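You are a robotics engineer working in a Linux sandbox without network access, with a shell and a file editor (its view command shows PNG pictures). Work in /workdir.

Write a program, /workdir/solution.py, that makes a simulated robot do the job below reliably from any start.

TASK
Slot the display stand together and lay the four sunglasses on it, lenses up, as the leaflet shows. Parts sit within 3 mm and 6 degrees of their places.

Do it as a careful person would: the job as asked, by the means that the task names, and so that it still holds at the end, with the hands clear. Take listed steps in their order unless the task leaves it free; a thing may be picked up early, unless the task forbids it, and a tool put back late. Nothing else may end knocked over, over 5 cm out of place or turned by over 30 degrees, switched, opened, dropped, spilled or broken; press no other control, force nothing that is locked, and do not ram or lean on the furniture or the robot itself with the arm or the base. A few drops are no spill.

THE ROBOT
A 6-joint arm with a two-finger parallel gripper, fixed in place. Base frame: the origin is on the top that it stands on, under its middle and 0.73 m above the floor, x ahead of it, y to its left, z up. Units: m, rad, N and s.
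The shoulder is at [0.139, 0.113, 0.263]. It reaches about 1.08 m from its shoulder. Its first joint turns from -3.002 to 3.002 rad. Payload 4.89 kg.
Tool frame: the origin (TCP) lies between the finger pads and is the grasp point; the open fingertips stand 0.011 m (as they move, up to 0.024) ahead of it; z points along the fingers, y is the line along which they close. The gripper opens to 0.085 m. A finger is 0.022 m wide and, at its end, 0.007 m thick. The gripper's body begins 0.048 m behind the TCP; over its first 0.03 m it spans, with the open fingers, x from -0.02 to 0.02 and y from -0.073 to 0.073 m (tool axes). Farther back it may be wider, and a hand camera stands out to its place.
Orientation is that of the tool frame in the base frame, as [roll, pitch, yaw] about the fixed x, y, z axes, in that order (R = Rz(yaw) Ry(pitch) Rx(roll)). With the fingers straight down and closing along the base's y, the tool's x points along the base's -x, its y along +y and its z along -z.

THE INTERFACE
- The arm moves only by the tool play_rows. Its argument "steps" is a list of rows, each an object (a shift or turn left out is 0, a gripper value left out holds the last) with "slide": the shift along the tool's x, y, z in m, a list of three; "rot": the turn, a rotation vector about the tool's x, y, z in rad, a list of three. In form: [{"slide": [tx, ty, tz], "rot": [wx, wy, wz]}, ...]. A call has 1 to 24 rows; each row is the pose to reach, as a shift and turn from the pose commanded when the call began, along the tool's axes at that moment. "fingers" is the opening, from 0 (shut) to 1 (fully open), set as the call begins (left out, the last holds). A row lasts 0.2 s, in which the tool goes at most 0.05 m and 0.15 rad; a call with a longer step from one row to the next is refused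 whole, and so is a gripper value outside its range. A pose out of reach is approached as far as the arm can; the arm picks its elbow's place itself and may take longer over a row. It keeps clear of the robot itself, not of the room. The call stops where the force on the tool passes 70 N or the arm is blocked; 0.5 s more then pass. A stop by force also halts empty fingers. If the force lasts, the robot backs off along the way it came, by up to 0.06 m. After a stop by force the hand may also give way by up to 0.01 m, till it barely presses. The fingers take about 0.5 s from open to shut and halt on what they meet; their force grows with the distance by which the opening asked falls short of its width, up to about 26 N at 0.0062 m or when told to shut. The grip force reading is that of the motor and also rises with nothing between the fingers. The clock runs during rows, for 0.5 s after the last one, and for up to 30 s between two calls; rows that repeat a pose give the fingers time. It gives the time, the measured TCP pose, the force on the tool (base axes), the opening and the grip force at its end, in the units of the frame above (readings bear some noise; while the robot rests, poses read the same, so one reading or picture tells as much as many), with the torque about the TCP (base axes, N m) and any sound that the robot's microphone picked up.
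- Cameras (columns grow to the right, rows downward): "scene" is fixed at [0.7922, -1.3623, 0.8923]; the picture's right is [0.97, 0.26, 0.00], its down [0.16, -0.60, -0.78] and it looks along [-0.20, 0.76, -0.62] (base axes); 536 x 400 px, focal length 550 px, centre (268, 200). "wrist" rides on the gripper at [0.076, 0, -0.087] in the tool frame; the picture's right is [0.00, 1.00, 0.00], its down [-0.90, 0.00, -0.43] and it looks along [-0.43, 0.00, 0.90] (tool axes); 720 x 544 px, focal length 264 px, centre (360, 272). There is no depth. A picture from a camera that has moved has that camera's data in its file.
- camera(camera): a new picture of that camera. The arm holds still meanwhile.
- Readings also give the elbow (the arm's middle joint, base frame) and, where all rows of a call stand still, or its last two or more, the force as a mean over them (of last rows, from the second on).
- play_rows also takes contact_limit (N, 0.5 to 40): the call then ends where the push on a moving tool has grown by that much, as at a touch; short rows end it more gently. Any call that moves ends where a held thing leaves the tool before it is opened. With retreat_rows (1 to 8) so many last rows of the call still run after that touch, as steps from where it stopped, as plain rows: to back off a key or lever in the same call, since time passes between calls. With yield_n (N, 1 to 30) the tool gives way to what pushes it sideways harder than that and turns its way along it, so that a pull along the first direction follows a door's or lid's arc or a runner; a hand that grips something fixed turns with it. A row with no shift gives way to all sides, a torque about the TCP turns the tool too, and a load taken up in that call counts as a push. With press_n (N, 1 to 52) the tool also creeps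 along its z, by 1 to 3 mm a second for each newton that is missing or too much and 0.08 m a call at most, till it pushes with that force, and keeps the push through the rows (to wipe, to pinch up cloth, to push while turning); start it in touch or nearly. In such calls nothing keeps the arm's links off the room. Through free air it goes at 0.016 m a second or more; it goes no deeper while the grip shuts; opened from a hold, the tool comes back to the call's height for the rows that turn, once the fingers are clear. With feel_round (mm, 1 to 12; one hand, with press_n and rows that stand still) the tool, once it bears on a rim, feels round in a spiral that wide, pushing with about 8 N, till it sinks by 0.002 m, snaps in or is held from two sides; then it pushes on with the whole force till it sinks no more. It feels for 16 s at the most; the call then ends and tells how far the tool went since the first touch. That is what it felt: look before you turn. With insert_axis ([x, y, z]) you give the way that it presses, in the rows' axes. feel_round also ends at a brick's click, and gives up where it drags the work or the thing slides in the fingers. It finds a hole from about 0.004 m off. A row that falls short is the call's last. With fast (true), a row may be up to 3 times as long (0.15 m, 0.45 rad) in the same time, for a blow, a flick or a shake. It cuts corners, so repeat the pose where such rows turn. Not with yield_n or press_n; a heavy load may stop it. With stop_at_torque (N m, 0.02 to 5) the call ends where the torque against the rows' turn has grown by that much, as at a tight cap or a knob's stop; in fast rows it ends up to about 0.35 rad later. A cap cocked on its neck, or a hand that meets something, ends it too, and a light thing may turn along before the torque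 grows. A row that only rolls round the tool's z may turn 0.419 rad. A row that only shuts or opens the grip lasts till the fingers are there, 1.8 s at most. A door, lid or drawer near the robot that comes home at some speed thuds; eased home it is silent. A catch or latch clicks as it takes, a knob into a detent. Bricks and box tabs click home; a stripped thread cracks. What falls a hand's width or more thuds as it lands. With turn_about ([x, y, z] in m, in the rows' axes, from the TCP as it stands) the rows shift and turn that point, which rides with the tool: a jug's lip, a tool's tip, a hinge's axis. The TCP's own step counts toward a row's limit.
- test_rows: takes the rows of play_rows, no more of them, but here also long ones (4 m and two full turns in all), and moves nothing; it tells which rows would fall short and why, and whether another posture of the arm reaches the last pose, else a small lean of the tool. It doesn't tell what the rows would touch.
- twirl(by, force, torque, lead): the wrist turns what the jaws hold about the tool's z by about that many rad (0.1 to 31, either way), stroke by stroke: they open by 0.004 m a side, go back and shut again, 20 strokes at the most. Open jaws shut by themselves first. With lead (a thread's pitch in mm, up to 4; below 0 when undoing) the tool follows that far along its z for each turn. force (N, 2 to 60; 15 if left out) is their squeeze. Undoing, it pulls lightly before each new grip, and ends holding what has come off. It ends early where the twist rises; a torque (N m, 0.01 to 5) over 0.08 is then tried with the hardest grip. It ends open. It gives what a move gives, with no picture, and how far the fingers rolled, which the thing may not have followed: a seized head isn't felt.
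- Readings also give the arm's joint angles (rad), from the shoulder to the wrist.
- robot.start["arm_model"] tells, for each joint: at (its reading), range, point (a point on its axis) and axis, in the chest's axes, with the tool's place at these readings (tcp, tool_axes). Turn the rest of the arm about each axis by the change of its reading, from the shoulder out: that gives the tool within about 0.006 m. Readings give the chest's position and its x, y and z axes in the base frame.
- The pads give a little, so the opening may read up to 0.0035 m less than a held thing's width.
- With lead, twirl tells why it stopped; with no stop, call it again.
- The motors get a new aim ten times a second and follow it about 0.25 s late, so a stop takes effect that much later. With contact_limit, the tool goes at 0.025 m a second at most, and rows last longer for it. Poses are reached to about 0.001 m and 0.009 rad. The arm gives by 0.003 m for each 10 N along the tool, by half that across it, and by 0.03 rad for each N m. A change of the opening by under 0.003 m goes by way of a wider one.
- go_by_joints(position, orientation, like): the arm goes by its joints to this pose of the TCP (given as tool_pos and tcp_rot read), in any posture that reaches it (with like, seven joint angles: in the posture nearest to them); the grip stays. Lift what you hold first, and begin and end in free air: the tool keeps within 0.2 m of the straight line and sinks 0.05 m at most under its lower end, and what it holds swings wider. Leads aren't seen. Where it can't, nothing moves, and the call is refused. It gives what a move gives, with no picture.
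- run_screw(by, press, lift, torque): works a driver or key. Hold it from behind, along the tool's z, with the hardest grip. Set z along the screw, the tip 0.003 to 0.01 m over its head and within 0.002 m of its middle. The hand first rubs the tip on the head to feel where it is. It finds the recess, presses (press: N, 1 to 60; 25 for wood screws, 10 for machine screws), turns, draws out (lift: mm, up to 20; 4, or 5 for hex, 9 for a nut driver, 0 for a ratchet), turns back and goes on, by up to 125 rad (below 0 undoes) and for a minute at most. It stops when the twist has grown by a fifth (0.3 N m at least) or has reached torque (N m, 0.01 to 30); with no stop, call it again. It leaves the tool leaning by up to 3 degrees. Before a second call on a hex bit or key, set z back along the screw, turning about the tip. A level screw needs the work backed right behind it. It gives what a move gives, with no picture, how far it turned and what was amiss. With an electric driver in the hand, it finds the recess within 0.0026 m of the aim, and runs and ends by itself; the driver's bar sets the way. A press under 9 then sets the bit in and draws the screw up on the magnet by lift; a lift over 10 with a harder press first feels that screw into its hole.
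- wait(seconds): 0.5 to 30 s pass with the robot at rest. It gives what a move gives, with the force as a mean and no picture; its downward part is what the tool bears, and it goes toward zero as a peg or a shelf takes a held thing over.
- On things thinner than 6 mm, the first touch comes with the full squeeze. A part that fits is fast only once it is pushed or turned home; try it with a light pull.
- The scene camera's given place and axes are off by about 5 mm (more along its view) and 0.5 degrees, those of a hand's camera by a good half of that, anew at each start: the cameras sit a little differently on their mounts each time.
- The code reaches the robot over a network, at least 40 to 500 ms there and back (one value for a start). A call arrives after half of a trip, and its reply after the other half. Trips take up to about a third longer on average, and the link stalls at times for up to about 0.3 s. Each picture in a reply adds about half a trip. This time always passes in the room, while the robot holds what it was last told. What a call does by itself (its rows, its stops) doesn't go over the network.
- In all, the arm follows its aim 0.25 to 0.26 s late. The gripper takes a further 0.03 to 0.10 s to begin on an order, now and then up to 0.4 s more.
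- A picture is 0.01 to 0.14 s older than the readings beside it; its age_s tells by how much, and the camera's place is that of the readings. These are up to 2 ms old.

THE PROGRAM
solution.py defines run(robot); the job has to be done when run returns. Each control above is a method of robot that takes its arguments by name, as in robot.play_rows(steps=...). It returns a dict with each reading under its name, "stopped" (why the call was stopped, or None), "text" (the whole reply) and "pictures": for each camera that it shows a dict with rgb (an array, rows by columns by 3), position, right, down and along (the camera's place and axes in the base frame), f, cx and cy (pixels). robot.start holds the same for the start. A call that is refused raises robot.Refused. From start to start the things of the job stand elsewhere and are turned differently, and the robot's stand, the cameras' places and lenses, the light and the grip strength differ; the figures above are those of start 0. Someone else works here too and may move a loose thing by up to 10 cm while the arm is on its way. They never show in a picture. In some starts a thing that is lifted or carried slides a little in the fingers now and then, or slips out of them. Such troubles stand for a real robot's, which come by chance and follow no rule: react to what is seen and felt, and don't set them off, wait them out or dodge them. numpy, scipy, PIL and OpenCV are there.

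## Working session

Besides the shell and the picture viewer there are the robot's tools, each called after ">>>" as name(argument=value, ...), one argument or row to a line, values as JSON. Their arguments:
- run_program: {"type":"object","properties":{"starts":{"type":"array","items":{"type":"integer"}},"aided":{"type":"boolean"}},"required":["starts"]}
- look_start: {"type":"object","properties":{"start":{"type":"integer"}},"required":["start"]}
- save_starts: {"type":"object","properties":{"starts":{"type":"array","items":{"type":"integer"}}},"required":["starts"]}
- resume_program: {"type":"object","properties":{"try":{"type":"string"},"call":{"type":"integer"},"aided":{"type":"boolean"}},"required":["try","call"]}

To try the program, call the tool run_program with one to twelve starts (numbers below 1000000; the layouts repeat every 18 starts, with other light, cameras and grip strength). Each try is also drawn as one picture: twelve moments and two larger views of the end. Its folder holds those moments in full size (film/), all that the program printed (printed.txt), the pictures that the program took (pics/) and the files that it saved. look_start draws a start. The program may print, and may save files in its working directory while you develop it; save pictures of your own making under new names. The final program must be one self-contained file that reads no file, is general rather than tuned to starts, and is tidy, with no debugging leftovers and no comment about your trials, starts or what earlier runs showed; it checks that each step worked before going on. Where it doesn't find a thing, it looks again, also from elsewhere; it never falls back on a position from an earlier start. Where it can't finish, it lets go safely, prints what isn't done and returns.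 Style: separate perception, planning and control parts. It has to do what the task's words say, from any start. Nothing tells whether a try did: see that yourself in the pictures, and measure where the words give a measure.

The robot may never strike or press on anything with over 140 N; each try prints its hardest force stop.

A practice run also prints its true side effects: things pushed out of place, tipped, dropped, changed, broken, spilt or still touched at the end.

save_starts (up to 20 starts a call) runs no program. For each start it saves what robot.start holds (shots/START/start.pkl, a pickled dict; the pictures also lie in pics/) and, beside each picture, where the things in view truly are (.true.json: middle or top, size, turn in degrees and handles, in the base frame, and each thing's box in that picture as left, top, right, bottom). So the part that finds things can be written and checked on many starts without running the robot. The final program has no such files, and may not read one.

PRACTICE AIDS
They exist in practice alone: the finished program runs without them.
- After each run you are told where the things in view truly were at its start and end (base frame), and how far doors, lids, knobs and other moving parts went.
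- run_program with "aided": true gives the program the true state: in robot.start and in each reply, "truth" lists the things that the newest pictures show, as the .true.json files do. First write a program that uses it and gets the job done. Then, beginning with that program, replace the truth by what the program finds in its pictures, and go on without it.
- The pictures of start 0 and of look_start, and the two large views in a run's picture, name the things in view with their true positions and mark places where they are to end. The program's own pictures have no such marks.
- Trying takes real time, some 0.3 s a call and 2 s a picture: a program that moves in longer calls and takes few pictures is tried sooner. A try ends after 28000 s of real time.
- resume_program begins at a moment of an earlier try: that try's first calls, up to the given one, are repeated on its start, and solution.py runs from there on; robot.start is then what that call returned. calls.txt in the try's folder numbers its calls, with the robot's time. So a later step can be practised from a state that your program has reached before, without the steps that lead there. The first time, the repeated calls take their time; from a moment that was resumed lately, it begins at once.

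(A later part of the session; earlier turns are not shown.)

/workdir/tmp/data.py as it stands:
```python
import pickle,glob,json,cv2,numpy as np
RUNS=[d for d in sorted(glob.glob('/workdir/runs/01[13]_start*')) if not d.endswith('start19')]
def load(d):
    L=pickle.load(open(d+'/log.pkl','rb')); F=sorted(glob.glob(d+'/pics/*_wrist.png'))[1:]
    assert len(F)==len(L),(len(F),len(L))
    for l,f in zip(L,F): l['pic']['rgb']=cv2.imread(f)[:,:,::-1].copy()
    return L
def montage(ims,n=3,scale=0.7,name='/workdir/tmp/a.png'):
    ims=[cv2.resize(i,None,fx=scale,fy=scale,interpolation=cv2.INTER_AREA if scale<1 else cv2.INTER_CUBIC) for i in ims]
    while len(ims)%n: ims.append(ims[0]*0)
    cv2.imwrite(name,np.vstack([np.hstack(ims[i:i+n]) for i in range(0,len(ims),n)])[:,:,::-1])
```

```bash
cd /workdir/tmp; cat src/c_*.py src/d_*.py
```

```text
WORK_AREA = frame(400, -370), (260, 470)
HOLDER = Solid([box(4000, 4000, (0, 19))]), np.eye(4)
CERTAIN, PLAUSIBLE = 0.55, 0.35


class Setback(Exception):
    """A step did not go as planned."""


class Item:
    def __init__(self, kind, pose):
        self.kind, self.pose, self.seen = kind, pose, True

    @property
    def bodies(self):
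        return self.kind.shape.bodies_at(self.pose)

    @property
    def points(self):
        return carry(self.pose, self.kind.points)


class Bench:
    """Where everything is, as last seen."""

    def __init__(self):
        self.base = None
        self.fitted = {}
        self.loose = []

    def items(self):
        return [item for item in (self.base, *self.fitted.values(), *self.loose) if item]

    def bodies(self, but=None):
        return [body for item in self.items() if item is not but for body in item.bodies]

    def remove(self, item):
        self.loose = [other for other in self.loose if other is not item]
        self.fitted = {seat: other for seat, other in self.fitted.items() if other is not item}

    def spot_base(self, view):
        learn_colour_cast(view, ((200, -750), (550, -50)))
        fits = search(BASE.shape, frame(400, -400), [view], (220, 300, 0, 0, 0, np.pi), count=6)
        if not fits or fits[0].score < 0.15:
            raise Setback('the base is not in view')
        self.base = Item(BASE, fits[0].pose)

    def calibrate(self, turned, others):
        """Fits the base and the camera's mount together, from views with the tool turned different ways and others."""
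        camera, views = turned[0].camera, turned + others
        camera.correction = np.eye(4)
        seen = [search(BASE.shape, self.base.pose, [view], (25, 25, 0, 0, 0, 0.03), count=3) for view in turned]
        if not all(seen):
            raise Setback('the base is not in view')
        equations = np.vstack([np.c_[np.eye(2), -view.tool[:2, :2]] for view in turned])
        middle_and_shift = np.linalg.lstsq(equations, np.concatenate([fits[0].pose[:2, 3] for fits in seen]), None)[0]
        results = []
        for turn in (0, np.pi):
            camera.correction = inv(NOMINAL_MOUNT) @ frame(*middle_and_shift[2:]) @ NOMINAL_MOUNT
            fit = refine(BASE.shape, frame(*middle_and_shift[:2], yaw=heading(self.base.pose) + turn), views,
                         (10, 10, 0, 0, 0, 0.05), reaches=(10, 7, 4, 2.5, 1.5, 1.5), calibrate=True)
            results.append((fit, camera.correction))
        fit, camera.correction = max(results, key=lambda result: result[0].support)
        self.base.pose = fit.pose
        if any(refine(BASE.shape, fit.pose, [view], np.zeros(6), reaches=(1.5,)).support < 0.85 for view in turned):
            raise Setback('the views of the base disagree')

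    def spot_loose(self, kind, views, in_hand=False):
        """Finds the parts of a kind that are still to be fitted: where they were, or else anywhere in the work area.

        They normally lie lengthwise; those that stand in no holder may have been turned any way.
        """
        wanted = sum(seat.kind is kind and seat not in self.fitted for seat in SEATS) - in_hand
        middle, extent = WORK_AREA
        middle, others = raised(middle, kind.rest_height), [HOLDER] * kind.in_holder
        former = [item for item in self.loose if item.kind is kind]
        self.loose = [item for item in self.loose if item.kind is not kind]
        found = []

        def accept(fits, least):
            for fit in fits:
                taken = [item for item in (*self.fitted.values(), *found) if item.kind is kind]
                if len(found) < wanted and fit.good(least) and not any(overlap(i, fit.pose) for i in taken):
                    found.append(Item(kind, fit.pose))

        accept([refine(kind.shape, item.pose, views, (1, 1, 0, 0, 0, 0.01), others) for item in former], 0.75)
        turns = [0.45] if kind.in_holder else [0.45, np.pi / 2 if kind.reversible else np.pi]
        for turn in turns:
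            if len(found) < wanted:
                fits = search(kind.shape, middle, views, (*extent, 0, 0, 0, turn), others, 2 * wanted + 4)
                accept(fits, CERTAIN if turn == turns[-1] else 0.65)
        self.loose += found

    def locate(self, item, views):
        """Measures a loose part near its last place; tells whether it is there."""
        kind, turn = item.kind, 0.2
        if kind is POST:
            self.align_with_rack(item)
            turn = 0.0
        others = [body for other in self.items() if other.kind is not kind for body in other.bodies]
        others += [HOLDER] * kind.in_holder
        freedom = 5, 5, 0.3, 0.02, 0.002, 0.01 + turn / 5
        fits = search(kind.shape, item.pose, views, (20, 24, 0, 0, 0, turn), others, 6, freedom)
        fits.append(refine_lengthwise(kind.shape, item.pose, views, freedom, others))
        fit = max(fits, key=lambda fit: fit.score)
        if fit.good(CERTAIN):
            item.pose = fit.pose
        return fit.good(CERTAIN)

    def align_with_rack(self, post):
        """A post is too slim to show its heading well, but stands square to the sign in the same rack."""
        for sign in self.loose:
            if sign.kind is SIGN:
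                post.pose = post.pose @ frame(yaw=wrapped(2 * (heading(sign.pose) - heading(post.pose))) / 2)

    def find_stand(self, views):
        """Looks for the stand within a hand's length of its last place."""
        shape = self.stand_shape()
        fits = [refine(shape, self.base.pose, views, (3, 3, 0, 0, 0, 0.02))]
        if fits[0].support < 0.75:
            fits += search(shape, self.base.pose, views, (130, 130, 0, 0, 0, 0.6), count=4)
        fit = max(fits, key=lambda fit: fit.support)
        if fit.support < CERTAIN:
            raise Setback('the stand is not in view')
        self.shift_stand(fit.pose)

    def stand_shape(self, but=None):
        return Shape.join([item.kind.shape.at(inv(self.base.pose) @ item.pose)
                           for item in (self.base, *self.fitted.values()) if item is not but])

    def follow_stand(self, views, others=(), but=None):
        """Measures the stand, which may have slid on the table."""
        others = [body for item in (*self.loose, but) if item for body in item.bodies] + list(others)
        fit = refine(self.stand_shape(but), self.base.pose, views, (3, 3, 0, 0, 0, 0.02), others, (5, 3, 2, 1.5))
        if fit.support < CERTAIN:
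            raise Setback('the stand is not where it was')
        self.shift_stand(fit.pose)

    def shift_stand(self, pose):
        shift = pose @ inv(self.base.pose)
        for item in (self.base, *self.fitted.values()):
            item.pose = shift @ item.pose

    def follow_supports(self, seat, views, others=()):
        """Measures the parts that a seat lies on, which have some play in their slots."""
        for item in [self.fitted[support] for support in seat.supports] or [self.base]:
            freedom = {BASE: (0.5, 0.5, 0, 0, 0, 0.002), CHEEK: (0.7, 0.5, 0, 0.01, 0, 0.002),
                       POST: (0.7, 0.7, 0, 0.01, 0.01, 0.02)}[item.kind]
            fit = refine(item.kind.shape, item.pose, views, freedom, self.bodies(but=item) + list(others))
            if fit.score > PLAUSIBLE:
                item.pose = fit.pose

    def target(self, seat):
        """The pose in which a part fits the stand as it now is."""
        if not seat.supports:
            return self.base.pose @ seat.place
        x, _, z = seat.place[:3, 3]
        first, second = (carry(self.fitted[support].pose @ inv(support.place), np.array([x, support.place[1, 3], z]))
                         for support in seat.supports)
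        return frame(*(first + second)[:2] / 2, z, yaw=np.arctan2(*(second - first)[1::-1]))

    def upright_target(self, seat):
        """The target, shifted along the part to where its supports do not lean."""
        target = self.target(seat)
        return target @ frame((inv(target) @ self.base.pose @ seat.place)[0, 3])

    def measure_held(self, kind, hold, view):
        """The pose of a held part in the tool's frame. A larger change has to fit clearly better to be believed."""
        shape, guess, others = kind.shape.at(inv(kind.grip)), view.tool @ hold @ kind.grip, self.bodies()
        fit = refine_lengthwise(shape, guess, [view], (1, 0.3, 0.3, 0.005, 0.002, 0.005), others)
        slid = search(shape, guess, [view], (8, 0, 8, 0, 0.15, 0), others, 2, (3, 0.3, 3, 0.005, 0.05, 0.005))
        if slid and slid[0].outline > fit.outline + 0.12:
            fit = slid[0]
        return inv(view.tool) @ fit.pose @ inv(kind.grip)

    def measure_placed(self, seat, views):
        """Measures a part that has been let go at or above its seat; tells whether it sits in it."""
        item, home = self.fitted[seat], self.target(seat)
        kind, others, freedom = item.kind, self.bodies(but=item), (3, 3, 5, 0.03, 0.05, 0.03)
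        play = (3, 3, 0, 0.03, 0.01, 0.05) if kind in GLASSES else (1.5, 1.5, 0, 0.01, 0.01 * (kind is POST), 0.02)
        seated = max((refine(kind.shape, guess, views, play, others, (4, 2, 1.5))
                      for guess in (home, level_with(home, item.pose))), key=lambda fit: fit.score)
        fits = [refine(kind.shape, guess, views, freedom, others) for guess in (home, item.pose)]
        fits += search(kind.shape, raised(home, 6), views, (10, 6, 8, 0, 0.08, 0), others, 2, freedom)
        lifted = [fit for fit in fits if fit.score > seated.score + 0.05 and fit.pose[2, 3] > home[2, 3] - 1.5
                  and ((carry(fit.pose, kind.points) - carry(home, kind.points))[:, 2].max() > 2.5
                       or distance(fit.pose, seated.pose) > 4)]
        fit = max([seated, *lifted], key=lambda fit: fit.score)
        item.seen = fit.score > PLAUSIBLE
        if item.seen:
            item.pose = fit.pose
        error = twist_of(inv(self.base.pose @ seat.place) @ fit.pose)
        return item.seen and fit is seated and np.linalg.norm(error[:3]) < 2.2 and np.linalg.norm(error[3:]) < 0.07


def level_with(home, pose):
    """A pose at the height of home and upright, with the place and heading of another."""
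    return frame(*pose[:2, 3], home[2, 3], yaw=heading(pose))


def overlap(item, pose):
    """Whether another part of its kind at a pose would be in an item's way."""
    low, high = item.kind.points.min(0), item.kind.points.max(0)
    return (abs((inv(item.pose) @ pose)[:3, 3]) < 0.8 * (high - low) + 10).all()


# ======================================================================================================================
# Planning
# ======================================================================================================================

DOWN = frame(pitch=np.pi)
WRIST_MIDDLE = -0.8
BOARD_OVERHANG = 18.0


def looking_down(x, y, z, yaw=0.0):
    return frame(x, y, z, yaw=yaw) @ DOWN


def along_fingers(tool, length):
    return tool @ frame(z=length)


def straight(start, end, top=45.0, first=8.0, last=8.0):
    """Poses from start to end, one for each row, in steps that grow from first to top and shrink to last.

    The tool turns about the vertical the way that keeps the wrist within its range.
    """
    yaw_from, yaw_to = (wrapped(heading(pose @ DOWN), WRIST_MIDDLE) for pose in (start, end))
    tilt_from, tilt_to = frame(yaw=-yaw_from) @ start, frame(yaw=-yaw_to) @ end
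    tilt = twist_of(inv(tilt_from) @ tilt_to) * (0, 0, 0, 1, 1, 1)
    length = max(distance(start, end), 330 * (abs(yaw_to - yaw_from) + np.linalg.norm(tilt)), 1e-3)
    marks = [0.0]
    while marks[-1] < length:
        marks.append(marks[-1] + min(top, first + 0.7 * marks[-1], last + 0.4 * (length - marks[-1])))
    poses = []
    for share in np.array(marks[1:]) / marks[-1]:
        pose = frame(yaw=yaw_from + share * (yaw_to - yaw_from)) @ tilt_from @ motion(share * tilt)
        pose[:3, 3] = start[:3, 3] + share * (end - start)[:3, 3]
        poses.append(pose)
    return poses


def at_height(pose, height):
    return raised(pose, height - pose[2, 3])


def safe_height(bench, start, end, outline, margin=15):
    """The lowest height at which the tool gets from start to end with an outline of points clear of everything."""
    cell, corner, size = 5, np.array([-300, -1200]), 300

    def cells(points):
        return tuple(((points[:, :2] - corner) / cell).astype(int).clip(0, size - 1).T)

    heights = np.full((size, size), 20, np.float32)
    points = np.vstack([item.points for item in bench.items()])
    np.maximum.at(heights, cells(points), points[:, 2])
    heights = cv2.dilate(heights, np.ones((2 * margin // cell + 1,) * 2, np.uint8))
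    swept = np.vstack([carry(at_height(pose, 0), outline) for pose in straight(start, end, 10, 10, 10)])
    return (heights[cells(swept)] - swept[:, 2]).max() + margin


def hand_gap(bench, tool, opening, but=None, approach=60):
    """How close the hand comes to anything on its way along the fingers to a pose."""
    points = carry(inv(tool), np.vstack([item.points for item in bench.items() if item is not but]))
    points = points[(abs(points[:, :2]) < 125).all(1) & (points[:, 2] < 45)]
    hand = hand_solid(opening)
    return min(hand.gap_to(points + (0, 0, back)) for back in range(0, approach + 1, 15)) if len(points) else 20.0


class Grasp:
    """The tool's pose in a part's frame, and the opening with which the fingers go round it and let it go."""

    def __init__(self, tool, opening, release):
        self.tool, self.opening, self.release = tool, opening, release


def best_way_round(bench, item):
    """A part's pose, or for a reversible part the opposite one if that gives the hand room or suits the wrist."""
    kind = item.kind

    def merit(pose):
        room = hand_gap(bench, pose @ kind.grip @ DOWN, kind.width + 11, item)
        return min(room, 6) if kind is BOARD else 0, -abs(wrapped(heading(pose @ kind.grip) - WRIST_MIDDLE))

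    return max([item.pose, item.pose @ frame(yaw=np.pi)], key=merit) if kind.reversible else item.pose


def grasps(bench, item, seat):
    """Ways to hold a part, the best first. Those that lean along it serve where the arm cannot come straight down."""
    kind = item.kind
    grips = [kind.grip @ frame(pitch=pitch) for pitch in (0, 0.12, -0.12, 0.24, -0.24, 0.36, -0.36)]
    if kind not in GLASSES:
        return [Grasp(grip @ DOWN, kind.width + 11, kind.width + 10) for grip in grips]

    def across_lens(grip, lean):
        beyond_rim = 5.5 + kind.width / 2 * np.sin(lean)
        tool = grip @ frame(roll=-lean) @ frame(z=finger_reach(kind.width) - beyond_rim) @ DOWN
        return Grasp(tool, kind.width + 10, kind.width + 4)

    def room(grasp):
        return min(hand_gap(bench, item.pose @ grasp.tool, grasp.opening, item) - 1.5,
                   hand_gap(bench, bench.target(seat) @ grasp.tool, grasp.release, item), 1.5)

    return sorted((across_lens(grip, lean) for grip in grips[:5] for lean in np.arange(0, 0.45, 0.06)),
                  key=lambda grasp: -room(grasp))


def nearer_the_robot(pose, way):
    return frame(*-way * pose[:2, 3] / np.linalg.norm(pose[:2, 3])) @ pose


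def viewpoint(bench, item):
    """A pose from which to look at a loose part. Upright plates are seen from the side that faces the stand."""
    grip = item.pose @ item.kind.grip
    aside = 55 * np.sign((inv(grip) @ bench.base.pose)[1, 3]) * (item.kind in (CHEEK, RAIL, SIGN))
    tool = looking_down(*carry(grip, np.array([0, aside, 70])), heading(grip))
    return nearer_the_robot(tool, min(0, np.linalg.norm(tool[:2, 3]) - (320 if tool[2, 3] > 150 else 360)))


def next_probe(misses, axes):
    """The offset along the free axes at which a part is most likely to go in, given those at which it did not."""
    grid = np.array(list(itertools.product(np.linspace(-3, 3, 41), repeat=2))) * axes
    odds = np.exp(-0.5 * (grid ** 2).sum(1))
    for miss in misses:
        odds *= 1 - 0.8 * np.exp(-(((grid - miss * axes) / 0.5) ** 4).sum(1))
    return grid[odds.argmax()]


def foot_of(kind):
    """The point of a part that is aimed at its seat."""
    low = kind.points.min(0)
    return np.array([low[0] if kind is CHEEK else 0, 0, low[2]])


def above_seat(kind, target, gap):
    """A part's pose before it goes into its seat. One end leads, so that it finds one slot after the other."""
    lead = {CHEEK: 0.04, RAIL: 0.03, SIGN: 0.022}.get(kind, 0.0)
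    foot = frame(*foot_of(kind))
    return raised(target, kind.joint_depth + gap) @ foot @ frame(pitch=-lead) @ inv(foot)


def inspection_poses(bench, seat):
    """Poses from which the camera sees a fitted part aslant, so that its height shows."""
    x, y, z = seat.place[:3, 3]
    if seat.kind is CHEEK:
        poses = looking_down(20, 1.9 * y, 140), looking_down(30, 1.9 * y - 30, 170, -np.pi / 2)
    elif seat.kind is POST:
        poses = looking_down(x, y, 215, -np.pi / 2), looking_down(x + 10, 1.3 * y, 225)
    else:
        poses = looking_down(x + 60, -45, z + 75, -np.pi / 2), looking_down(x + 30, 0, z + 95)
    return [bench.base.pose @ pose for pose in poses]
```

```bash
cd /workdir/tmp; cat src/e_*.py src/f_*.py src/z_*.py
```

```text
# ======================================================================================================================
# Control
# ======================================================================================================================

FULL_OPENING = 85.0
PECK_FORCE = {CHEEK: 1.4, RAIL: 2.5, POST: 3.0, SIGN: 2.0}


class Arm:
    """Moves the tool through absolute poses. Rows count from the pose last commanded, which is kept in aim."""

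    def __init__(self, robot):
        self.robot, self.camera = robot, Camera()
        self.load = None
        self._read(robot.start)
        self.aim = self.pose

    def _read(self, reply):
        self.pose = frame(*1000 * np.array(reply['tool_pos']), *reply['tcp_rot'])
        self.opening = 1000 * reply['gripper_width']
        self.force = np.array(reply['force'])

    def holds(self, kind):
        return abs(self.opening - kind.width) < min(kind.width / 2, 4)

    def _rows(self, poses):
        steps = [twist_of(inv(self.aim) @ pose) for pose in poses]
        return [{'slide': list(step[:3] / 1000), 'rot': list(step[3:])} for step in steps]

    def reaches(self, poses):
        return 'fall short' not in self.robot.test_rows(steps=self._rows(poses))['text']

    def _play(self, poses, **options):
        reply = self.robot.play_rows(steps=self._rows(poses), **options)
        self._read(reply)
        stopped, fell_short = reply['stopped'] or '', 'out of reach' in reply['text']
        if fell_short or 'now the measured one' in reply['text']:
            self.aim = self.pose
        elif stopped:
            way = [pose for a, b in zip([self.aim, *poses], poses) for pose in straight(a, b, 0.3, 0.3, 0.3)]
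            self.aim = min(way, key=lambda pose: distance(pose, self.pose))
        else:
            self.aim = poses[-1]
        if np.linalg.norm(self.force) < 2.5 and (stopped or len(poses) > 1 and poses[-1] is poses[-2]):
            trust = np.repeat((0.6 if 'yield_n' in options else 0.3, 0.2), 3)
            self.aim = self.aim @ motion(trust * twist_of(inv(self.aim) @ self.pose))
        if self.load and not self.holds(self.load.kind):
            kind, self.load = self.load.kind, None
            raise Setback(f'the {kind.name} slipped out of the fingers')
        if fell_short or 'passed its limit' in stopped or stopped and 'contact_limit' not in options:
            raise Setback('the arm was held up')
        return bool(stopped)

    def follow(self, poses, **options):
        """Plays the poses as rows; tells whether something stopped the tool."""
        return any(self._play(poses[start:start + 24], **options) for start in range(0, len(poses), 24))

    def move(self, goal, top=45.0, first=8.0, settle=False, opening=None, **options):
        poses = straight(self.aim, goal, top, first, min(top, 1.5 if settle else 8.0))
        if opening is not None:
            options['fingers'] = opening / FULL_OPENING
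        return self.follow(poses + poses[-1:] if settle else poses, **options)

    def creep(self, poses, limit=None):
        """Small moves, in the yielding mode, which follows them best. The limit is the push that ends them."""
        return self.follow(poses + poses[-1:], yield_n=30, **({'contact_limit': limit} if limit else {}))

    def set_fingers(self, opening):
        self.follow([self.aim] * 2, fingers=opening / FULL_OPENING)

    def look(self):
        return View(self.robot.camera(camera='wrist')['pictures']['wrist'], self.opening, self.camera)


class Load:
    """A part in the fingers, with its pose in the tool's frame and the place that it was taken from."""

    def __init__(self, kind, grasp, hold, origin):
        self.kind, self.grasp, self.hold, self.origin = kind, grasp, hold, origin

    def tool_for(self, pose):
        return pose @ inv(self.hold)


class Worker:
    """Does the steps of the job with an arm, and keeps the bench up to date."""

    def __init__(self, robot):
        self.arm, self.bench = Arm(robot), Bench()

    # Getting about and looking

    def outline(self, opening=None):
        """Points on the hand and on what it holds, in the tool's frame."""
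        arm = self.arm
        points = [hand_solid(width).surface() for width in {arm.opening, opening or arm.opening}]
        return np.vstack(points + ([carry(arm.load.hold, arm.load.kind.points)] if arm.load else []))

    def travel(self, goal, opening=None):
        """Up, across and down to a pose. A load is lowered by feel."""
        arm = self.arm
        height = safe_height(self.bench, arm.aim, goal, self.outline(opening), 25 if arm.load else 15)
        top = 35 if arm.load else 45
        if height > arm.aim[2, 3] + 1:
            arm.move(at_height(arm.aim, height), top)
        over = at_height(goal, max(height, goal[2, 3]))
        arm.move(over, top, settle=over[2, 3] == goal[2, 3], opening=opening)
        if over[2, 3] > goal[2, 3] and arm.move(goal, top, settle=True, **({'contact_limit': 5} if arm.load else {})):
            raise Setback('something is in the way')

    def look_from(self, tool, opening=None):
        """Takes a picture from a pose, or from as far above it as keeps the hand clear."""
        height = safe_height(self.bench, tool, tool, self.outline(opening))
        self.travel(at_height(tool, max(height, tool[2, 3])), opening)
        return self.arm.look()

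    def view_from(self, tool):
        self.arm.move(tool, settle=True)
        return self.arm.look()

    def survey(self, aside):
        """Finds the base, calibrates the camera on it, and finds the loose parts."""
        arm, bench = self.arm, self.bench
        radius = np.linalg.norm(arm.aim[:2, 3])
        arm.move(looking_down(*arm.aim[:2, 3] * max(1, 560 / radius), 350), opening=20)
        overview = self.view_from(looking_down(400, -400 + aside, 380))
        bench.spot_base(overview)
        x, y = bench.base.pose[:2, 3]
        close = [self.view_from(looking_down(x + ahead, y, z, yaw))
                 for ahead, z, yaw in ((35, 200, -2.9), (0, 180, -1.57), (-35, 200, 0))]
        wide = [overview] + [self.view_from(looking_down(x - 10, y + left, 300)) for left in (-240, 250)]
        bench.calibrate(close, wide)
        for kind in KINDS:
            bench.spot_loose(kind, wide)

    def look_around(self, ahead):
        """Finds the stand and the loose parts anew."""
        arm, bench = self.arm, self.bench
        x, y = bench.base.pose[:2, 3]
        views = [self.look_from(looking_down(max(x, 380) + ahead, y + left, 330)) for left in (0, -240, 250)]
        bench.find_stand(views)
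        for kind in KINDS:
            bench.spot_loose(kind, views, in_hand=bool(arm.load) and arm.load.kind is kind)

    # Taking a part

    def find_part(self, seat):
        """Chooses a loose part for a seat and measures it from close by."""
        bench, kind = self.bench, seat.kind
        items = [item for item in bench.loose if item.kind is kind]
        if not items:
            raise Setback(f'no {kind.name} was found')
        item = min(items, key=lambda item: distance(item.pose, bench.target(seat)))
        item.pose = best_way_round(bench, item)
        for _ in range(3):
            expected = item.pose
            if not bench.locate(item, [self.look_from(viewpoint(bench, item), kind.width + 11)]):
                break
            if distance(item.pose, expected) < 8:
                return item
        raise Setback(f'the {kind.name} is not where it was')

    def choose_grasp(self, item, seat):
        for grasp in grasps(self.bench, item, seat):
            tool = nearer_the_robot(item.pose @ grasp.tool, 6)
            if self.arm.reaches([along_fingers(tool, -45), tool]):
                return grasp
        raise Setback(f'the {item.kind.name} is out of reach')

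    def take(self, item, seat):
        """Grips a part and lifts it out of its place."""
        arm, kind = self.arm, item.kind
        grasp = self.choose_grasp(item, seat)
        tool = item.pose @ grasp.tool
        self.travel(along_fingers(tool, -45), grasp.opening)
        if arm.move(tool, 5, settle=True, contact_limit=4):
            arm.move(along_fingers(tool, -45), 10, 2)
            raise Setback(f'the fingers met something on the way to the {kind.name}')
        hold = motion(twist_of(inv(arm.pose) @ tool) * (1, 0, 1, 0, 1, 0)) @ inv(grasp.tool)
        arm.set_fingers(0)
        if not arm.holds(kind):
            arm.set_fingers(grasp.opening)
            arm.move(along_fingers(tool, -45), 10, 2)
            raise Setback(f'the fingers missed the {kind.name}')
        self.bench.remove(item)
        arm.load = Load(kind, grasp, hold, item.pose)
        arm.move(raised(arm.aim, 30), 10, 2)

    # Putting it in

    def line_up(self, seat, aside=0.0):
        """Brings the held part over its seat and measures both; gives the part's target."""
        arm, bench, load = self.arm, self.bench, self.arm.load
        self.travel(load.tool_for(above_seat(seat.kind, bench.target(seat) @ frame(aside), 9)))
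        view = arm.look()
        load.hold = bench.measure_held(load.kind, load.hold, view)
        held = load.kind.shape.bodies_at(view.tool @ load.hold)
        bench.follow_stand([view], held)
        if seat.kind not in GLASSES:
            bench.follow_supports(seat, [view], held)
        target = bench.target(seat) @ frame(aside)
        arm.creep([load.tool_for(above_seat(seat.kind, target, 4))])
        return target

    def foot(self):
        """Where the point of the held part is that goes in first."""
        return carry(self.arm.pose @ self.arm.load.hold, foot_of(self.arm.load.kind))

    def foot_offset(self, target):
        return carry(inv(target), self.foot()) - foot_of(self.arm.load.kind)

    def tool_with_foot_at(self, point, facing):
        tool = facing.copy()
        tool[:3, 3] = point + self.arm.pose[:3, 3] - self.foot()
        return tool

    def lower(self, target, until, limit, offset=(0, 0), lift=0.0, facing=None):
        """Moves the held part to an offset from its target, then down to a height; tells whether it met something."""
        arm = self.arm
        facing = arm.aim if facing is None else facing
        home = carry(target, foot_of(arm.load.kind) + (*offset, 0))
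        height = self.foot()[2] - home[2] + lift
        arm.creep([self.tool_with_foot_at(home + (0, 0, height), facing)])
        rows = [self.tool_with_foot_at(home + (0, 0, h), facing) for h in np.arange(until, height, 0.8)[::-1]]
        return bool(rows) and arm.creep(rows, limit)

    def sink(self, target, until, axes=(1, 1), wobble=0.0):
        """Lowers the held part to a height over its target; where it meets a rim, tries again beside that.

        A part that enters two slots is also turned a little from try to try, by about the wobble.
        """
        kind, facing, lowest, misses = self.arm.load.kind, self.arm.aim, np.inf, []
        while len(misses) < 25:
            count = len(misses)
            turned = frame(yaw=wobble * np.log1p(count) * np.sin(4.3 * count)) @ facing
            limit = PECK_FORCE.get(kind, 1.2) + 0.04 * count
            stopped = self.lower(target, until, limit, next_probe(misses, axes), 1.5 * (count > 0), turned)
            *offset, height = self.foot_offset(target)
            if not stopped or height < max(until, 0) + 1.5:
                return
            misses = [np.array(offset)] + misses * int(height > lowest - 3)
            lowest = min(lowest, height)
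        raise Setback(f'the {kind.name} does not go in')

    def feel_groove_end(self, target):
        """Slides the cheek's back corner to the end of its groove; gives the target as felt.

        A stop well short of where the end was seen may be friction, and is tried once more.
        """
        arm = self.arm
        for _ in range(2):
            ways = np.arange(0.6, max(self.foot_offset(target)[0], 0) + 5, 0.6)
            if not arm.creep([frame(*-way * target[:3, 0]) @ arm.aim for way in ways], 2.2):
                raise Setback('the cheek has not found its groove')
            along, across, _ = self.foot_offset(target)
            if along < 1.2:
                break
        return target @ frame(along + 0.6, across)

    def press_home(self, target):
        """Levels the held part and presses it down."""
        arm, load = self.arm, self.arm.load
        level = load.tool_for(raised(target, 1.5))
        for way in straight(arm.aim, level, 2, 2, 2), []:
            arm.creep(way + [raised((way or [arm.aim])[-1], -h) for h in np.arange(0.8, 5, 0.8)], 5)
            height = (inv(target) @ arm.pose @ load.hold)[2, 3]
            if height < 1:
                break
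        if height > 3.5:
            raise Setback(f'the {load.kind.name} does not go all the way in')

    def slot_in(self, seat):
        target = self.line_up(seat)
        if seat.kind is CHEEK:
            self.sink(target @ frame(4), 10, (0, 1))
            target = self.feel_groove_end(target)
            self.lower(target, 1.5, 5)
        elif seat.kind is POST:
            self.sink(target, 4)
            target = target @ frame(*self.foot_offset(target)[:2])
        else:
            self.sink(target, 2.5, wobble=0.006)
            target = self.bench.upright_target(seat)
        self.press_home(target)

    def let_go(self, back=45):
        """Opens the fingers and draws them back; gives the part as it was left."""
        arm, load = self.arm, self.arm.load
        item = Item(load.kind, arm.pose @ load.hold)
        arm.load = None
        arm.set_fingers(load.grasp.release)
        arm.move(along_fingers(arm.aim, -back), 25, 2)
        return item

    def push_board_home(self, seat):
        """Pushes a board along the tabs by its end. As it drops over them, the fingers pass above it."""
        arm, opening = self.arm, 24
        start = self.bench.target(seat) @ frame(89, 0, 5.5 + finger_reach(opening)) @ DOWN
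        arm.move(raised(start @ frame(-BOARD_OVERHANG - 5), 20), opening=opening)
        arm.move(start @ frame(-BOARD_OVERHANG - 5), 10, settle=True)
        arm.creep([start @ frame(way) for way in np.r_[-BOARD_OVERHANG - 3:-4:2, -4:7:0.8]], 2)
        arm.move(raised(arm.aim @ frame(-3), 45), 25, 2)

    def put(self, seat):
        """Puts the held part into its seat and lets go."""
        if seat.kind is BOARD:
            self.sink(raised(self.line_up(seat, BOARD_OVERHANG), 6), -2, (0, 1))
            self.bench.fitted[seat] = self.let_go(25)
            self.push_board_home(seat)
        elif seat.kind in GLASSES:
            self.sink(self.line_up(seat), -3, (0, 1))
            self.bench.fitted[seat] = self.let_go()
        else:
            self.slot_in(seat)
            self.bench.fitted[seat] = self.let_go()

    # Checking and mending

    def check(self, seat):
        """Tells whether a part sits in its seat, looking a second time before it says no."""
        bench, views = self.bench, []
        for tool in inspection_poses(bench, seat):
            views.append(self.look_from(tool))
            bench.follow_stand(views, but=bench.fitted[seat])
            if bench.measure_placed(seat, views):
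                return True
        if not bench.fitted[seat].seen:
            del bench.fitted[seat]
        return False

    def rub_board_home(self, seat):
        """Moves a board that lies on its tabs about under the fingertips until it drops over them."""
        arm, bench, opening = self.arm, self.bench, 10
        board, target = bench.fitted[seat].pose, bench.target(seat)
        tips = frame(z=3 + finger_reach(opening)) @ DOWN
        self.travel(raised(level_with(board, board) @ tips, 12), opening)
        arm.creep([raised(arm.aim, -h) for h in np.arange(0.8, 20, 0.8)], 3)
        middle = at_height(target @ tips, arm.aim[2, 3] - 0.5)
        spiral = [middle @ frame(0.2 * turn * np.cos(turn), 0.15 * turn * np.sin(turn)) for turn in np.arange(0, 13, 0.6)]
        arm.creep(straight(arm.aim, middle, 1, 1, 1) + spiral)
        arm.move(raised(arm.aim, 40), 25, 2)

    def work_on(self, seat):
        """Does what is still needed for a seat: brings its part, or mends how that sits."""
        item = self.bench.fitted.get(seat)
        if item and seat.kind is BOARD:
            self.rub_board_home(seat)
            return
        if not self.arm.load:
            self.take(item or self.find_part(seat), seat)
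        self.put(seat)

    def fit(self, seat):
        """Gets a part into its seat; tells whether that worked."""
        setbacks = 0
        for attempt in range(6):
            try:
                if setbacks:
                    self.arm.move(raised(self.arm.aim, 40), 10, 2)
                    self.look_around(40 * (attempt % 3 - 1))
                if not (setbacks and seat in self.bench.fitted):
                    self.work_on(seat)
                setbacks = 0
                if self.check(seat):
                    return True
                print(f'{seat.name}: does not sit right yet')
                setbacks = seat not in self.bench.fitted
            except Setback as setback:
                print(f'{seat.name}: {setback}')
                setbacks = 1
        return False

    def withdraw(self):
        """Sets down what is still held where it came from, and lifts the hand clear."""
        arm = self.arm
        if arm.load:
            self.travel(arm.load.tool_for(raised(arm.load.origin, 25)))
            arm.move(raised(arm.aim, -27), 5, contact_limit=3)
            self.let_go()
        self.travel(looking_down(500, -400, 350))


# ======================================================================================================================
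# The job
# ======================================================================================================================

def assemble(worker):
    """Works through the leaflet; gives the seats that are not done."""
    for aside in (0, 80, -80):
        try:
            worker.survey(aside)
            break
        except Setback as setback:
            print(f'survey: {setback}')
    else:
        return SEATS
    for number, seat in enumerate(SEATS):
        if not worker.fit(seat):
            return SEATS[number:]
    return []


def run(robot):
    worker = Worker(robot)
    undone = assemble(worker)
    try:
        worker.withdraw()
    except Setback as setback:
        print(f'withdrawing: {setback}')
    print('Not done: ' + ', '.join(seat.name for seat in undone) if undone else 'The stand is complete.')


# ---------------- dev ----------------
import pickle, time, traceback
np.set_printoptions(precision=1, suppress=True, linewidth=170)
LOG = []; STATE = {'calls': 0}
def p6(T): t = twist_of(T); return np.r_[t[:3], t[3:] * 1000]
class Spy:
    def __init__(s, robot): s.r = robot; s.start = robot.start; s.Refused = robot.Refused
    def __getattr__(s, name):
        def call(**kw):
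            o = getattr(s.r, name)(**kw); STATE['calls'] += 1; STATE['reply'] = o
            if name == 'camera':
                p = o['pictures'][kw['camera']]
                w = STATE.get('worker')
                LOG.append(dict(call=STATE['calls'], pic={k: v for k, v in p.items() if k != 'rgb'}, truth=o.get('truth'), state=snapshot(w)))
            else:
                STATE['clock'] = o.get('clock')
                extra = [l for l in o['text'].split('\n') if l.split(':')[0] not in ('clock','tool_pos','tcp_rot','force','ft_torque','gripper_width','grasp_force','joint angles','elbow','chest position','chest axes',"joints allow a turn about the tool's z of",'mean force') and 'as much as was asked; the commanded pose now lies' not in l]
                if extra and name == 'play_rows': print('    !', STATE['calls'], extra)
            return o
        return call
def snapshot(w):
    if w is None: return None
    b, a = w.bench, w.arm
    return dict(correction=a.camera.correction, cast=a.camera.cast, opening=a.opening, aim=a.aim, pose=a.pose, base=b.base and b.base.pose,
                fitted={s.name: i.pose for s, i in b.fitted.items()}, loose=[(i.kind.name, i.pose) for i in b.loose],
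                load=a.load and (a.load.kind.name, a.load.hold, vars(a.load.grasp), a.load.origin))
def restore(w, s):
    K = {x.kind.name: x.kind for x in SEATS}; S = {x.name: x for x in SEATS}; b, a = w.bench, w.arm
    a.camera.correction, a.camera.cast, a.aim = s['correction'], s['cast'], s['aim']
    b.base = None if s['base'] is None else Item(BASE, s['base']); b.fitted = {S[n]: Item(S[n].kind, p) for n, p in s['fitted'].items()}
    b.loose = [Item(K[n], p) for n, p in s['loose']]
    if s['load']: a.load = Load(K[s['load'][0]], Grasp(**s['load'][2]), s['load'][1], (s['load'] + (np.eye(4),))[3])
def wrap(owner, name, after=None, before=None):
    f = getattr(owner, name) if owner else globals()[name]
    def g(*a, **k):
        pre = before(*a, **k) if before else None
        STATE['depth'] = STATE.get('depth', 0) + (owner is None)
        try: r = f(*a, **k)
        finally: STATE['depth'] -= (owner is None)
        if after: after(r, pre, *a, **k)
        return r
    setattr(owner, name, g) if owner else globals().__setitem__(name, g)
def fs(f): return f'{f.support:.2f},{f.outline:.2f}*{f.tint:.2f}/{f.visible}'
def after_refine(r, pre, shape, guess, *a, **k):
    if STATE['depth'] == 0: print('    refine', fs(r), p6(inv(guess) @ r.pose))
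def after_search(r, pre, shape, guess, *a, **k):
    if STATE['depth'] == 0: print('    search', ' '.join(fs(f) for f in r[:5]), p6(inv(guess) @ r[0].pose) if r else '')
def after_length(r, pre, shape, guess, *a, **k): print('    length', fs(r), p6(inv(guess) @ r.pose))
wrap(None, 'refine_lengthwise', after_length)
def after_grasp(r, pre, w, item, seat):
    bench = w.bench
    print('    lean', p6(inv(item.kind.grip) @ r.tool @ DOWN)[3:5].round(), round(hand_gap(bench, item.pose @ r.tool, r.opening, item), 1), round(hand_gap(bench, bench.target(seat) @ r.tool, r.release, item), 1))
wrap(Worker, 'choose_grasp', after_grasp)
wrap(None, 'refine', after_refine); wrap(None, 'search', after_search)
def before_fit(w, seat):
    print(f"== {seat.name} call {STATE['calls']} clock {STATE.get('clock')} cpu {time.process_time():.0f}")
    STATE.setdefault('marks', {})[seat.name] = (STATE['calls'], snapshot(w))
wrap(Worker, 'fit', before=before_fit)
def after_line(r, pre, w, *a): STATE['target'] = r
wrap(Worker, 'line_up', after_line)
def after_creep(r, pre, arm, poses, limit=None):
    if limit and not arm.load: print('    push', STATE['calls'], int(r), p6(inv(STATE['target']) @ arm.pose @ DOWN), arm.force)
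    if limit and arm.load:
        foot = frame(*foot_of(arm.load.kind))
        print('    peck', STATE['calls'], int(r), p6(inv(STATE['target'] @ foot) @ arm.pose @ arm.load.hold @ foot), arm.force)
wrap(Arm, 'creep', after_creep)
def after_fingers(r, pre, arm, opening): print('    fingers', round(opening, 1), round(arm.opening, 1), arm.force)
wrap(Arm, 'set_fingers', after_fingers)
def after_check(r, pre, w, seat): print('  placed', seat.name, r, p6(inv(w.bench.base.pose @ seat.place) @ w.bench.fitted[seat].pose) if seat in w.bench.fitted else None)
wrap(Worker, 'check', after_check)
def after_init(r, pre, w, robot): STATE['worker'] = w
wrap(Worker, '__init__', after_init)
real_run = run
import builtins
OUT = []
def print(*a): OUT.append(' '.join(str(x) for x in a))
def run(robot):
    try: globals().get('experiment', real_run)(Spy(robot))
    except Setback as e: print('SETBACK', e)
    except Exception: print(traceback.format_exc()[-900:])
    pickle.dump(dict(log=LOG, marks=STATE.get('marks')), open('log.pkl', 'wb'))
    print('end calls', STATE['calls'], 'clock', STATE.get('clock'), 'cpu', round(time.process_time()))
    open('trace.txt', 'w').write('\n'.join(OUT) + '\n'); builtins.print('\n'.join([l for l in OUT[:-1] if l[0] not in ' =' or l.startswith('  placed') and 'False' in l][-8:] + OUT[-1:]))
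```

```bash
cd /workdir/tmp; cat build.py ed.py env.py ov.py pecks.sh t11.py e8.py; ls ../runs
```

```text
"""build.py [dev | experiment-file [run-folder seat-name]]"""
import glob,sys,pickle,base64
def source(dev=False):
    return ''.join(open(f).read() for f in sorted(glob.glob('/workdir/tmp/src/[a-y]_*.py'))+(['/workdir/tmp/src/z_dev.py'] if dev else []))
if __name__=='__main__':
    a=sys.argv[1:]; s=source(bool(a))
    if len(a)>2:
        D=pickle.load(open(glob.glob('/workdir/runs/'+a[1]+'*/log.pkl')[0],'rb'))
        call,state=[(l['call'],l['state']) for l in D['log'] if l['call']==int(a[2])][0] if a[2].isdigit() else D['marks'][a[2]]
        s+=f"\nimport base64\nSAVED=pickle.loads(base64.b64decode({base64.b64encode(pickle.dumps(state))!r}))\nSTATE['calls']={call}\n"; print('resume at call',call)
    if a and a[0]!='dev': s+='\n'+open(a[0]).read()
    open('/workdir/solution.py','w').write(s)
def sub(f,a,b,n=1):
    f='/workdir/tmp/src/'+[x for x in __import__('os').listdir('/workdir/tmp/src') if x.startswith(f)][0]
    s=open(f).read(); assert a in s,(f,a); open(f,'w').write(s.replace(a,b,n))
def between(f,a,b,new):
    f='/workdir/tmp/src/'+[x for x in __import__('os').listdir('/workdir/tmp/src') if x.startswith(f)][0]
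    s=open(f).read(); i=s.index(a); j=s.index(b,i) if b else len(s); open(f,'w').write(s[:i]+new+s[j:])
import sys,time,pickle,glob,json,cv2,numpy as np; sys.path.insert(0,'/workdir/tmp')
import build
from data import montage
open('/workdir/tmp/_all.py','w').write(build.source())
from _all import *
np.set_printoptions(precision=2,suppress=True,linewidth=170)
KINDLIST=KINDS; KINDS={x.kind.name:x.kind for x in SEATS}; SEAT={x.name:x for x in SEATS}
def p6(T): t=twist_of(T); return np.r_[t[:3],t[3:]*1000]
def fs(f): return f'{f.support:.2f},{f.outline:.2f}*{f.tint:.2f}/{f.visible}'
def rundir(n): return glob.glob(f'/workdir/runs/{n}*')[0]
def logof(n):
    d=rundir(n); L=pickle.load(open(d+'/log.pkl','rb'))['log']; F=sorted(f for f in glob.glob(d+'/pics/*.png') if not f.split('/')[-1].startswith('000_'))[-len(L):]
    for l,f in zip(L,F): l['file']=f
    return {l['call']:l for l in L}
def scene_of(l):
    s=l['state']; cam=Camera(); cam.correction,cam.cast=s['correction'],s['cast']; b=Bench()
    b.base=None if s['base'] is None else Item(BASE,s['base']); b.fitted={SEAT[n]:Item(SEAT[n].kind,p) for n,p in s['fitted'].items()}; b.loose=[Item(KINDS[n],p) for n,p in s['loose']]
    v=View(dict(l['pic'],rgb=cv2.imread(l['file'])[:,:,::-1].copy()),s['opening'],cam)
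    return v,b,(s['load'] and (KINDS[s['load'][0]],s['load'][1]))
def draw(view,items,scale=2):
    im=cv2.resize(view.image.astype(np.uint8),None,fx=scale,fy=scale,interpolation=cv2.INTER_CUBIC)
    bodies=[b for i in items for b in i.bodies]
    for i in items:
        P=carry(i.pose,i.kind.shape.edges[:,0]); ok=view.visible(P,bodies)
        for q in view.project(P[ok]): cv2.circle(im,tuple(int(v) for v in (q+0.5)*scale*8-4),6,(255,0,255),-1,cv2.LINE_AA,3)
    return im
def overlay(l,scale=2):
    v,b,h=scene_of(l); return draw(v,(b.items() if b.base else [])+([Item(h[0],v.tool@h[1])] if h else []),scale)
from env import *
L=logof(sys.argv[1]); calls=[int(a) for a in sys.argv[2:]]
if not calls: print(list(L)); sys.exit()
n=len(calls); montage([overlay(L[abs(c)]) if c>0 else cv2.resize(scene_of(L[-c])[0].image.astype(np.uint8),None,fx=2,fy=2) for c in calls],min(n,2 if n<5 else 3),1.0 if n==1 else 0.5 if n<5 else 0.36)
for d in /workdir/runs/$1*; do awk -v d=${d: -8} 'BEGIN{printf "%s:",d} /^==/{if(s)printf " %s%d",s,n; s=substr($2=="first"||$2=="second"?$3:$2,1,1); n=0} /peck/{n++} END{printf " %s%d\n",s,n}' $d/trace.txt; done
import re,sys,numpy as np,cv2,glob
from data import montage
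tiles=[]
for d in sorted(glob.glob('/workdir/runs/'+sys.argv[1]+'*')):
    on=False; P=[]
    for l in open(d+'/trace.txt').read().split('\n')+['== x']:
        if l.startswith('== ') or 'length' in l:
            if on and len(P)>3:
                im=np.full((300,300,3),255,np.uint8); cv2.line(im,(150,0),(150,300),(200,200,200)); cv2.line(im,(0,150),(300,150),(200,200,200)); cv2.rectangle(im,(122,122),(178,178),(200,200,200))
                for p in P: cv2.putText(im,f'{14-p[2]:.1f}' if p[2]>8 else 'IN',(int(140+70*p[0]),int(154-70*p[1])),0,0.4,(255,0,0) if p[2]<8 else (0,0,0))
                cv2.putText(im,d[-2:]+' '+name,(3,12),0,0.45,(0,0,255)); tiles.append(im)
            P=[]
            if l.startswith('=='): on='post' in l; name=l[3:14]
        if 'peck' in l and on:
            p=[float(x) for x in l.split('[')[1].split(']')[0].split()]
            if not P or P[-1][2]>8: P.append(p)
montage(tiles,4,1)
def experiment(robot):
    w = Worker(robot); restore(w, SAVED); arm = w.arm
    seat = [s for s in SEATS if s.name == 'first post'][0]
    w.take(w.find_part(seat), seat)
    target = w.line_up(seat); facing = arm.aim
    for n, (off, force) in enumerate([((0,0),2),((-1,-1),2),((2.5,1),2),((0,3.5),2),((-1.5,-1.5),2),((-1,-1),1),((2.5,1),1),((0,3.5),1),((-1,-1),3.5),((2.5,1),3.5)]):
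        print('off', off, force)
        if w.lower(target, 7, 1.5, off, 0, facing):
            middle = arm.aim
            for r in (1.2, 2.0, 2.8, 3.6):
                middle = at_height(middle, arm.aim[2, 3])
                rows = [frame(r * np.cos(a), r * np.sin(a)) @ middle for a in np.linspace(0, 2 * np.pi, 13)] + [middle]
                reply = robot.play_rows(steps=arm._rows(rows), press_n=force); arm._read(reply)
                if n == 0 and r == 1.2: print(reply['text'][-500:])
                arm.aim = at_height(middle, arm.pose[2, 3] - 0.3 * max(arm.force[2], 0))
                print('   r', r, w.foot_offset(target), arm.force, p6(inv(arm.aim) @ arm.pose))
                if w.foot_offset(target)[2] < 10.5: break
        arm.creep([raised(arm.aim, h) for h in np.arange(1, 17 - w.foot_offset(target)[2] + 1, 1.5)])
    v = arm.look(); w.bench.measure_held(POST, arm.load.hold, v); w.bench.follow_stand([v], POST.shape.bodies_at(v.tool @ arm.load.hold))
002_start1
003_start0
004_start0
005_start0
006_start0
007_start0
008_start0
009_start0
010_start0
011_start18
011_start19
011_start20
011_start21
011_start22
011_start23
011_start24
011_start25
011_start26
012_start19
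013_start27
013_start28
013_start29
013_start30
013_start31
013_start32
013_start33
013_start34
013_start35
014_start36
015_start36
016_start36
017_start36
018_start36
019_start36
020_start36
021_start36
022_start36
023_start36
024_start36
025_start37
025_start38
025_start39
025_start40
025_start41
025_start42
026_start42
027_start43
027_start44
027_start45
027_start46
028_start43
028_start44
028_start45
028_start46
029_start43
030_start43
```

```bash
cd /workdir/tmp; python3 t11.py 028; awk '/^== first post/,/^== second post/' ../runs/028_start43/trace.txt | cut -c1-110 | head -90
```

```text
== first post call 241 clock 550.7 cpu 50
    search 0.98,0.97*0.98/132 0.96,0.95*0.98/132 0.93,0.92*0.98/132 0.79,0.78*0.98/132 0.77,0.77*0.98/134 [0.2
    length 0.98,0.97*0.98/132 [0.3 0.3 0.  9.1 0.3 0.2]
    lean [ 0. -0.] 34.4 4.5
    fingers 0 13.9 [-0.1  1.1  1.9]
    length 0.90,0.88*0.70/110 [-0.5  0.  -0.   0.7 -0.3 -0.5]
    search 0.79,0.75*0.84/120 0.87,0.87*0.71/111 [ -5.9   0.  -11.1   0.8 -81.5  -0.2]
    refine 0.96,0.95*0.83/1191 [ 0.3  0.2 -0.   0.   0.   0.6]
    refine 1.00,0.97*0.94/311 [0.5 0.  0.  0.  0.  1.6]
    peck 257 1 [-0.2  0.1 14.   1.8 -0.3  2.7] [ 0.4 -0.2  0.7]
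    peck 259 1 [ 0.2 -0.4 13.9  1.8 -0.3  2.7] [-0.9  0.   1.3]
    peck 261 1 [ 0.6  0.8 13.7  1.8 -0.3  2.7] [ 0.1 -1.   0.2]
    peck 263 1 [ 0.6  0.4 13.8  1.8 -0.3  2.7] [-0.3  0.   0.5]
    peck 265 1 [-0.6  0.4 13.9  1.8 -0.3  2.7] [-0.7 -0.3  0.2]
    peck 267 1 [-0.8 -0.6 13.8  1.8 -0.3  2.7] [-1.1 -0.6  0.8]
    peck 269 1 [ 0.6 -0.6 13.8  1.8 -0.3  2.7] [ 0.3  0.1 -0.3]
    peck 271 1 [ 0.   0.7 13.7  1.8 -0.3  2.7] [-0.3  1.   0.3]
    peck 273 1 [-0.1 -0.9 13.9  1.8 -0.3  2.7] [ 0.6 -0.4  0.8]
    peck 275 1 [ 1.5 -0.2 13.9  1.8 -0.3  2.7] [ 0.9 -0.8  0.3]
    peck 277 1 [-0.2  0.8 13.3  1.8 -0.3  2.7] [ 0.  -0.4  0.2]
    peck 279 1 [-1.1  0.3 13.8  1.8 -0.3  2.7] [-0.4  0.2  0.3]
    peck 281 1 [-0.5  1.1 13.2  1.8 -0.3  2.7] [ 0.3  0.2 -0.3]
    peck 283 1 [ 0.3 -1.4 14.   1.8 -0.3  2.7] [-1.3 -0.2  0.7]
    peck 285 1 [ 1.1  0.8 13.7  1.8 -0.3  2.7] [-0.1 -0.1  0.8]
    peck 287 1 [ 0.8  0.1 14.   1.8 -0.3  2.7] [0.2 0.4 0.9]
    peck 289 1 [ 0.6  0.4 13.7  1.8 -0.3  2.7] [ 0.  -0.3  1.5]
    peck 291 1 [ 0.1  1.7 12.8  3.8 -0.3  2.7] [ 0.1 -0.6  0.6]
    peck 293 1 [ 1.4 -1.3 13.9  1.8 -0.3  2.7] [ 0.3  0.7 -0.5]
    peck 295 1 [-0.9 -1.5 14.   1.8 -0.3  2.7] [ 1.  -1.   0.1]
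    peck 297 1 [-0.6  1.2 13.3  1.8 -0.3  2.7] [0.6 0.5 0.7]
    peck 299 1 [-1.7 -0.7 13.8  1.8 -0.3  2.7] [0.  0.5 0.7]
    peck 301 1 [-1.1  0.6 13.6  1.8 -0.3  2.7] [ 0.8 -0.2 -0.7]
    peck 303 1 [ 0.1 -2.  13.9  1.8 -0.3  2.7] [ 0.  -0.5  0. ]
    peck 305 1 [ 1.3 -0.4 13.9  1.8 -0.3  2.7] [-0.1  0.1 -0.3]
first post: the post does not go in
    refine 0.94,0.93*0.84/5032 [-0.2  0.2 -0.   0.   0.  -0.5]
    refine 0.93,0.91*0.93/326 [-0.2 -0.1  0.   0.  -0.   0. ]
    refine 0.80,0.78*1.00/290 [-0.3  0.1  0.  -0.  -0.   0.8]
    refine 0.95,0.94*0.92/354 [ 0.1 -0.   0.  -0.   0.  -0.3]
    refine 0.86,0.86*0.80/354 [ 0.   0.1  0.  -0.   0.   0.4]
    refine 0.92,0.92*0.90/354 [ 0.1  0.1  0.  -0.   0.  -2.8]
    refine 1.00,1.00*0.92/271 [ 0.2  0.1  0.  -0.   0.   0.6]
    length 0.95,0.94*0.72/111 [ 0.2  0.   0.  -1.5 -0.5 -0.3]
    search 0.94,0.94*0.72/111 0.79,0.77*0.82/122 [ 3.6  0.  -3.5 -1.3 38.   0.3]
    refine 0.97,0.96*0.84/1180 [ 0.1 -0.4 -0.   0.   0.  -0.2]
    refine 0.99,0.98*0.95/310 [-0. -0.  0.  0. -0. -0.]
    peck 319 1 [-0.2  0.4 13.6  5.3  2.4  2.1] [ 0.6 -0.3 -0.2]
    peck 321 1 [ 0.2 -0.2 13.9  5.3  2.4  2.1] [-0.5 -0.1  0.6]
    peck 323 1 [ 0.2 -0.7 13.9  3.3  2.4  2.1] [0.3 0.8 1.1]
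    peck 325 1 [-0.6 -0.8 14.1  3.3  2.4  2.1] [-0.8 -0.6  0. ]
    peck 327 1 [-0.1  0.6 13.5  5.3  2.4  2.1] [-0.4  0.   1. ]
    peck 329 1 [ 0.8  1.1 13.   5.3  2.4  2.1] [0.6 0.3 0.1]
    peck 331 1 [-0.1  0.3 13.4  3.3  2.4  2.1] [-1.5  0.7  0.7]
    peck 333 1 [ 0.6  1.  13.   5.3  2.4  2.1] [-0.5 -0.1  0.5]
    peck 335 1 [ 1.2 -0.2 14.1  3.3  2.4  2.1] [ 0.3 -0.2 -0.8]
    peck 337 1 [-0.9  0.2 13.8  3.3  2.4  2.1] [ 0.4 -0.4 -0.6]
    peck 339 1 [ 1.  -0.4 13.9  3.3  2.4  2.1] [-0.9  0.3  0.3]
    peck 341 1 [ 0.3  1.  12.9  5.3  2.4  2.1] [ 0.6 -0.1 -0.1]
    peck 343 1 [ 0.5  1.  13.4  5.3  2.4  2.1] [-0.4  0.1 -0.1]
    peck 345 1 [ 0.5  0.7 13.3  5.3  2.4  2.1] [-0.1 -0.2  0.5]
    peck 347 1 [-0.9  0.7 13.5  3.3  2.4  2.1] [0.4 0.2 0.5]
    peck 349 1 [ 0.7  0.5 13.5  5.3  2.4  2.1] [-0.4 -0.1 -0.1]
    peck 351 1 [-0.4 -1.7 14.   3.3  2.4  2.1] [-0.9  0.2  0.6]
    peck 353 1 [-0.4  0.8 13.2  3.3  2.4  2.1] [-0.1  0.2  0.4]
    peck 355 1 [ 1.1 -1.9 14.   3.3  2.4  2.1] [ 0.   0.9 -1.1]
    peck 357 1 [ 0.7 -1.4 14.   3.3  2.4  2.1] [-0.7 -0.1  0.3]
    peck 359 1 [-1.6 -0.4 14.1  3.3  2.4  2.1] [0.  0.7 0.3]
    peck 361 1 [ 1.   0.5 13.4  5.3  2.4  2.1] [ 0.6 -0.6  0. ]
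    peck 363 1 [-0.4  0.  13.9  3.3  2.4  2.1] [-0.2  0.5  0.1]
    peck 365 1 [-0.1  1.5 12.3  3.3  2.4  0.1] [ 0.  -0.4 -0.4]
    peck 367 1 [ 0.3 -1.6 14.   3.3  2.4  2.1] [-0.7  0.  -0.4]
first post: the post does not go in
    refine 0.95,0.94*0.85/5241 [-0.1  0.4  0.   0.   0.   0.4]
    refine 0.96,0.92*0.97/330 [-0.3 -0.2  0.   0.   0.  -0.4]
    refine 0.99,0.97*0.99/193 [ 1.   0.1 -0.  -0.   0.  -3. ]
    refine 0.96,0.96*0.95/354 [-0.1 -0.   0.  -0.   0.  -0.3]
    refine 0.84,0.82*0.75/284 [ 0.1  0.   0.  -0.   0.  -3.3]
    refine 0.95,0.95*0.94/354 [-0.2  0.   0.  -0.   0.   0.1]
    refine 1.00,1.00*0.93/187 [ 0.1 -0.1 -0.  -0.   0.  -0.8]
    length 0.93,0.90*0.73/109 [ 0.6 -0.  -0.   0.3 -0.3 -0.1]
    search 0.91,0.91*0.71/111 0.93,0.91*0.70/111 [ 6.2  0.  -6.2  0.2 67.3 -0.1]
    refine 0.96,0.95*0.84/1190 [ 0.1 -0.1 -0.   0.   0.  -0.3]
    refine 0.97,0.96*0.93/313 [0.1 0.1 0.  0.  0.  0.7]
    peck 381 1 [ 0.4 -0.2 13.  -1.   4.1  3.1] [0.8 0.3 0. ]
    peck 383 1 [-0.4 -0.2 13.3 -1.   4.1  3.1] [ 0.2 -0.2  1.1]
    peck 385 1 [-0.1  0.5 12.9 -1.   4.1  3.1] [ 0.  -0.2 -0.6]
    peck 387 1 [ 1.2  0.1 13.2 -1.   4.1  3.1] [ 0.3 -0.1  0. ]
    peck 389 1 [ 0.1 -1.1 13.8 -1.   4.1  3.1] [ 0.3  0.5 -0.8]
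    peck 391 0 [ 0.2  0.2  4.3 -1.   4.1  3.1] [0.8 0.3 0. ]
    peck 392 1 [ 0.3  0.4 -0.9 -1.   4.1  3.1] [-0.5  0.6  1.1]
```

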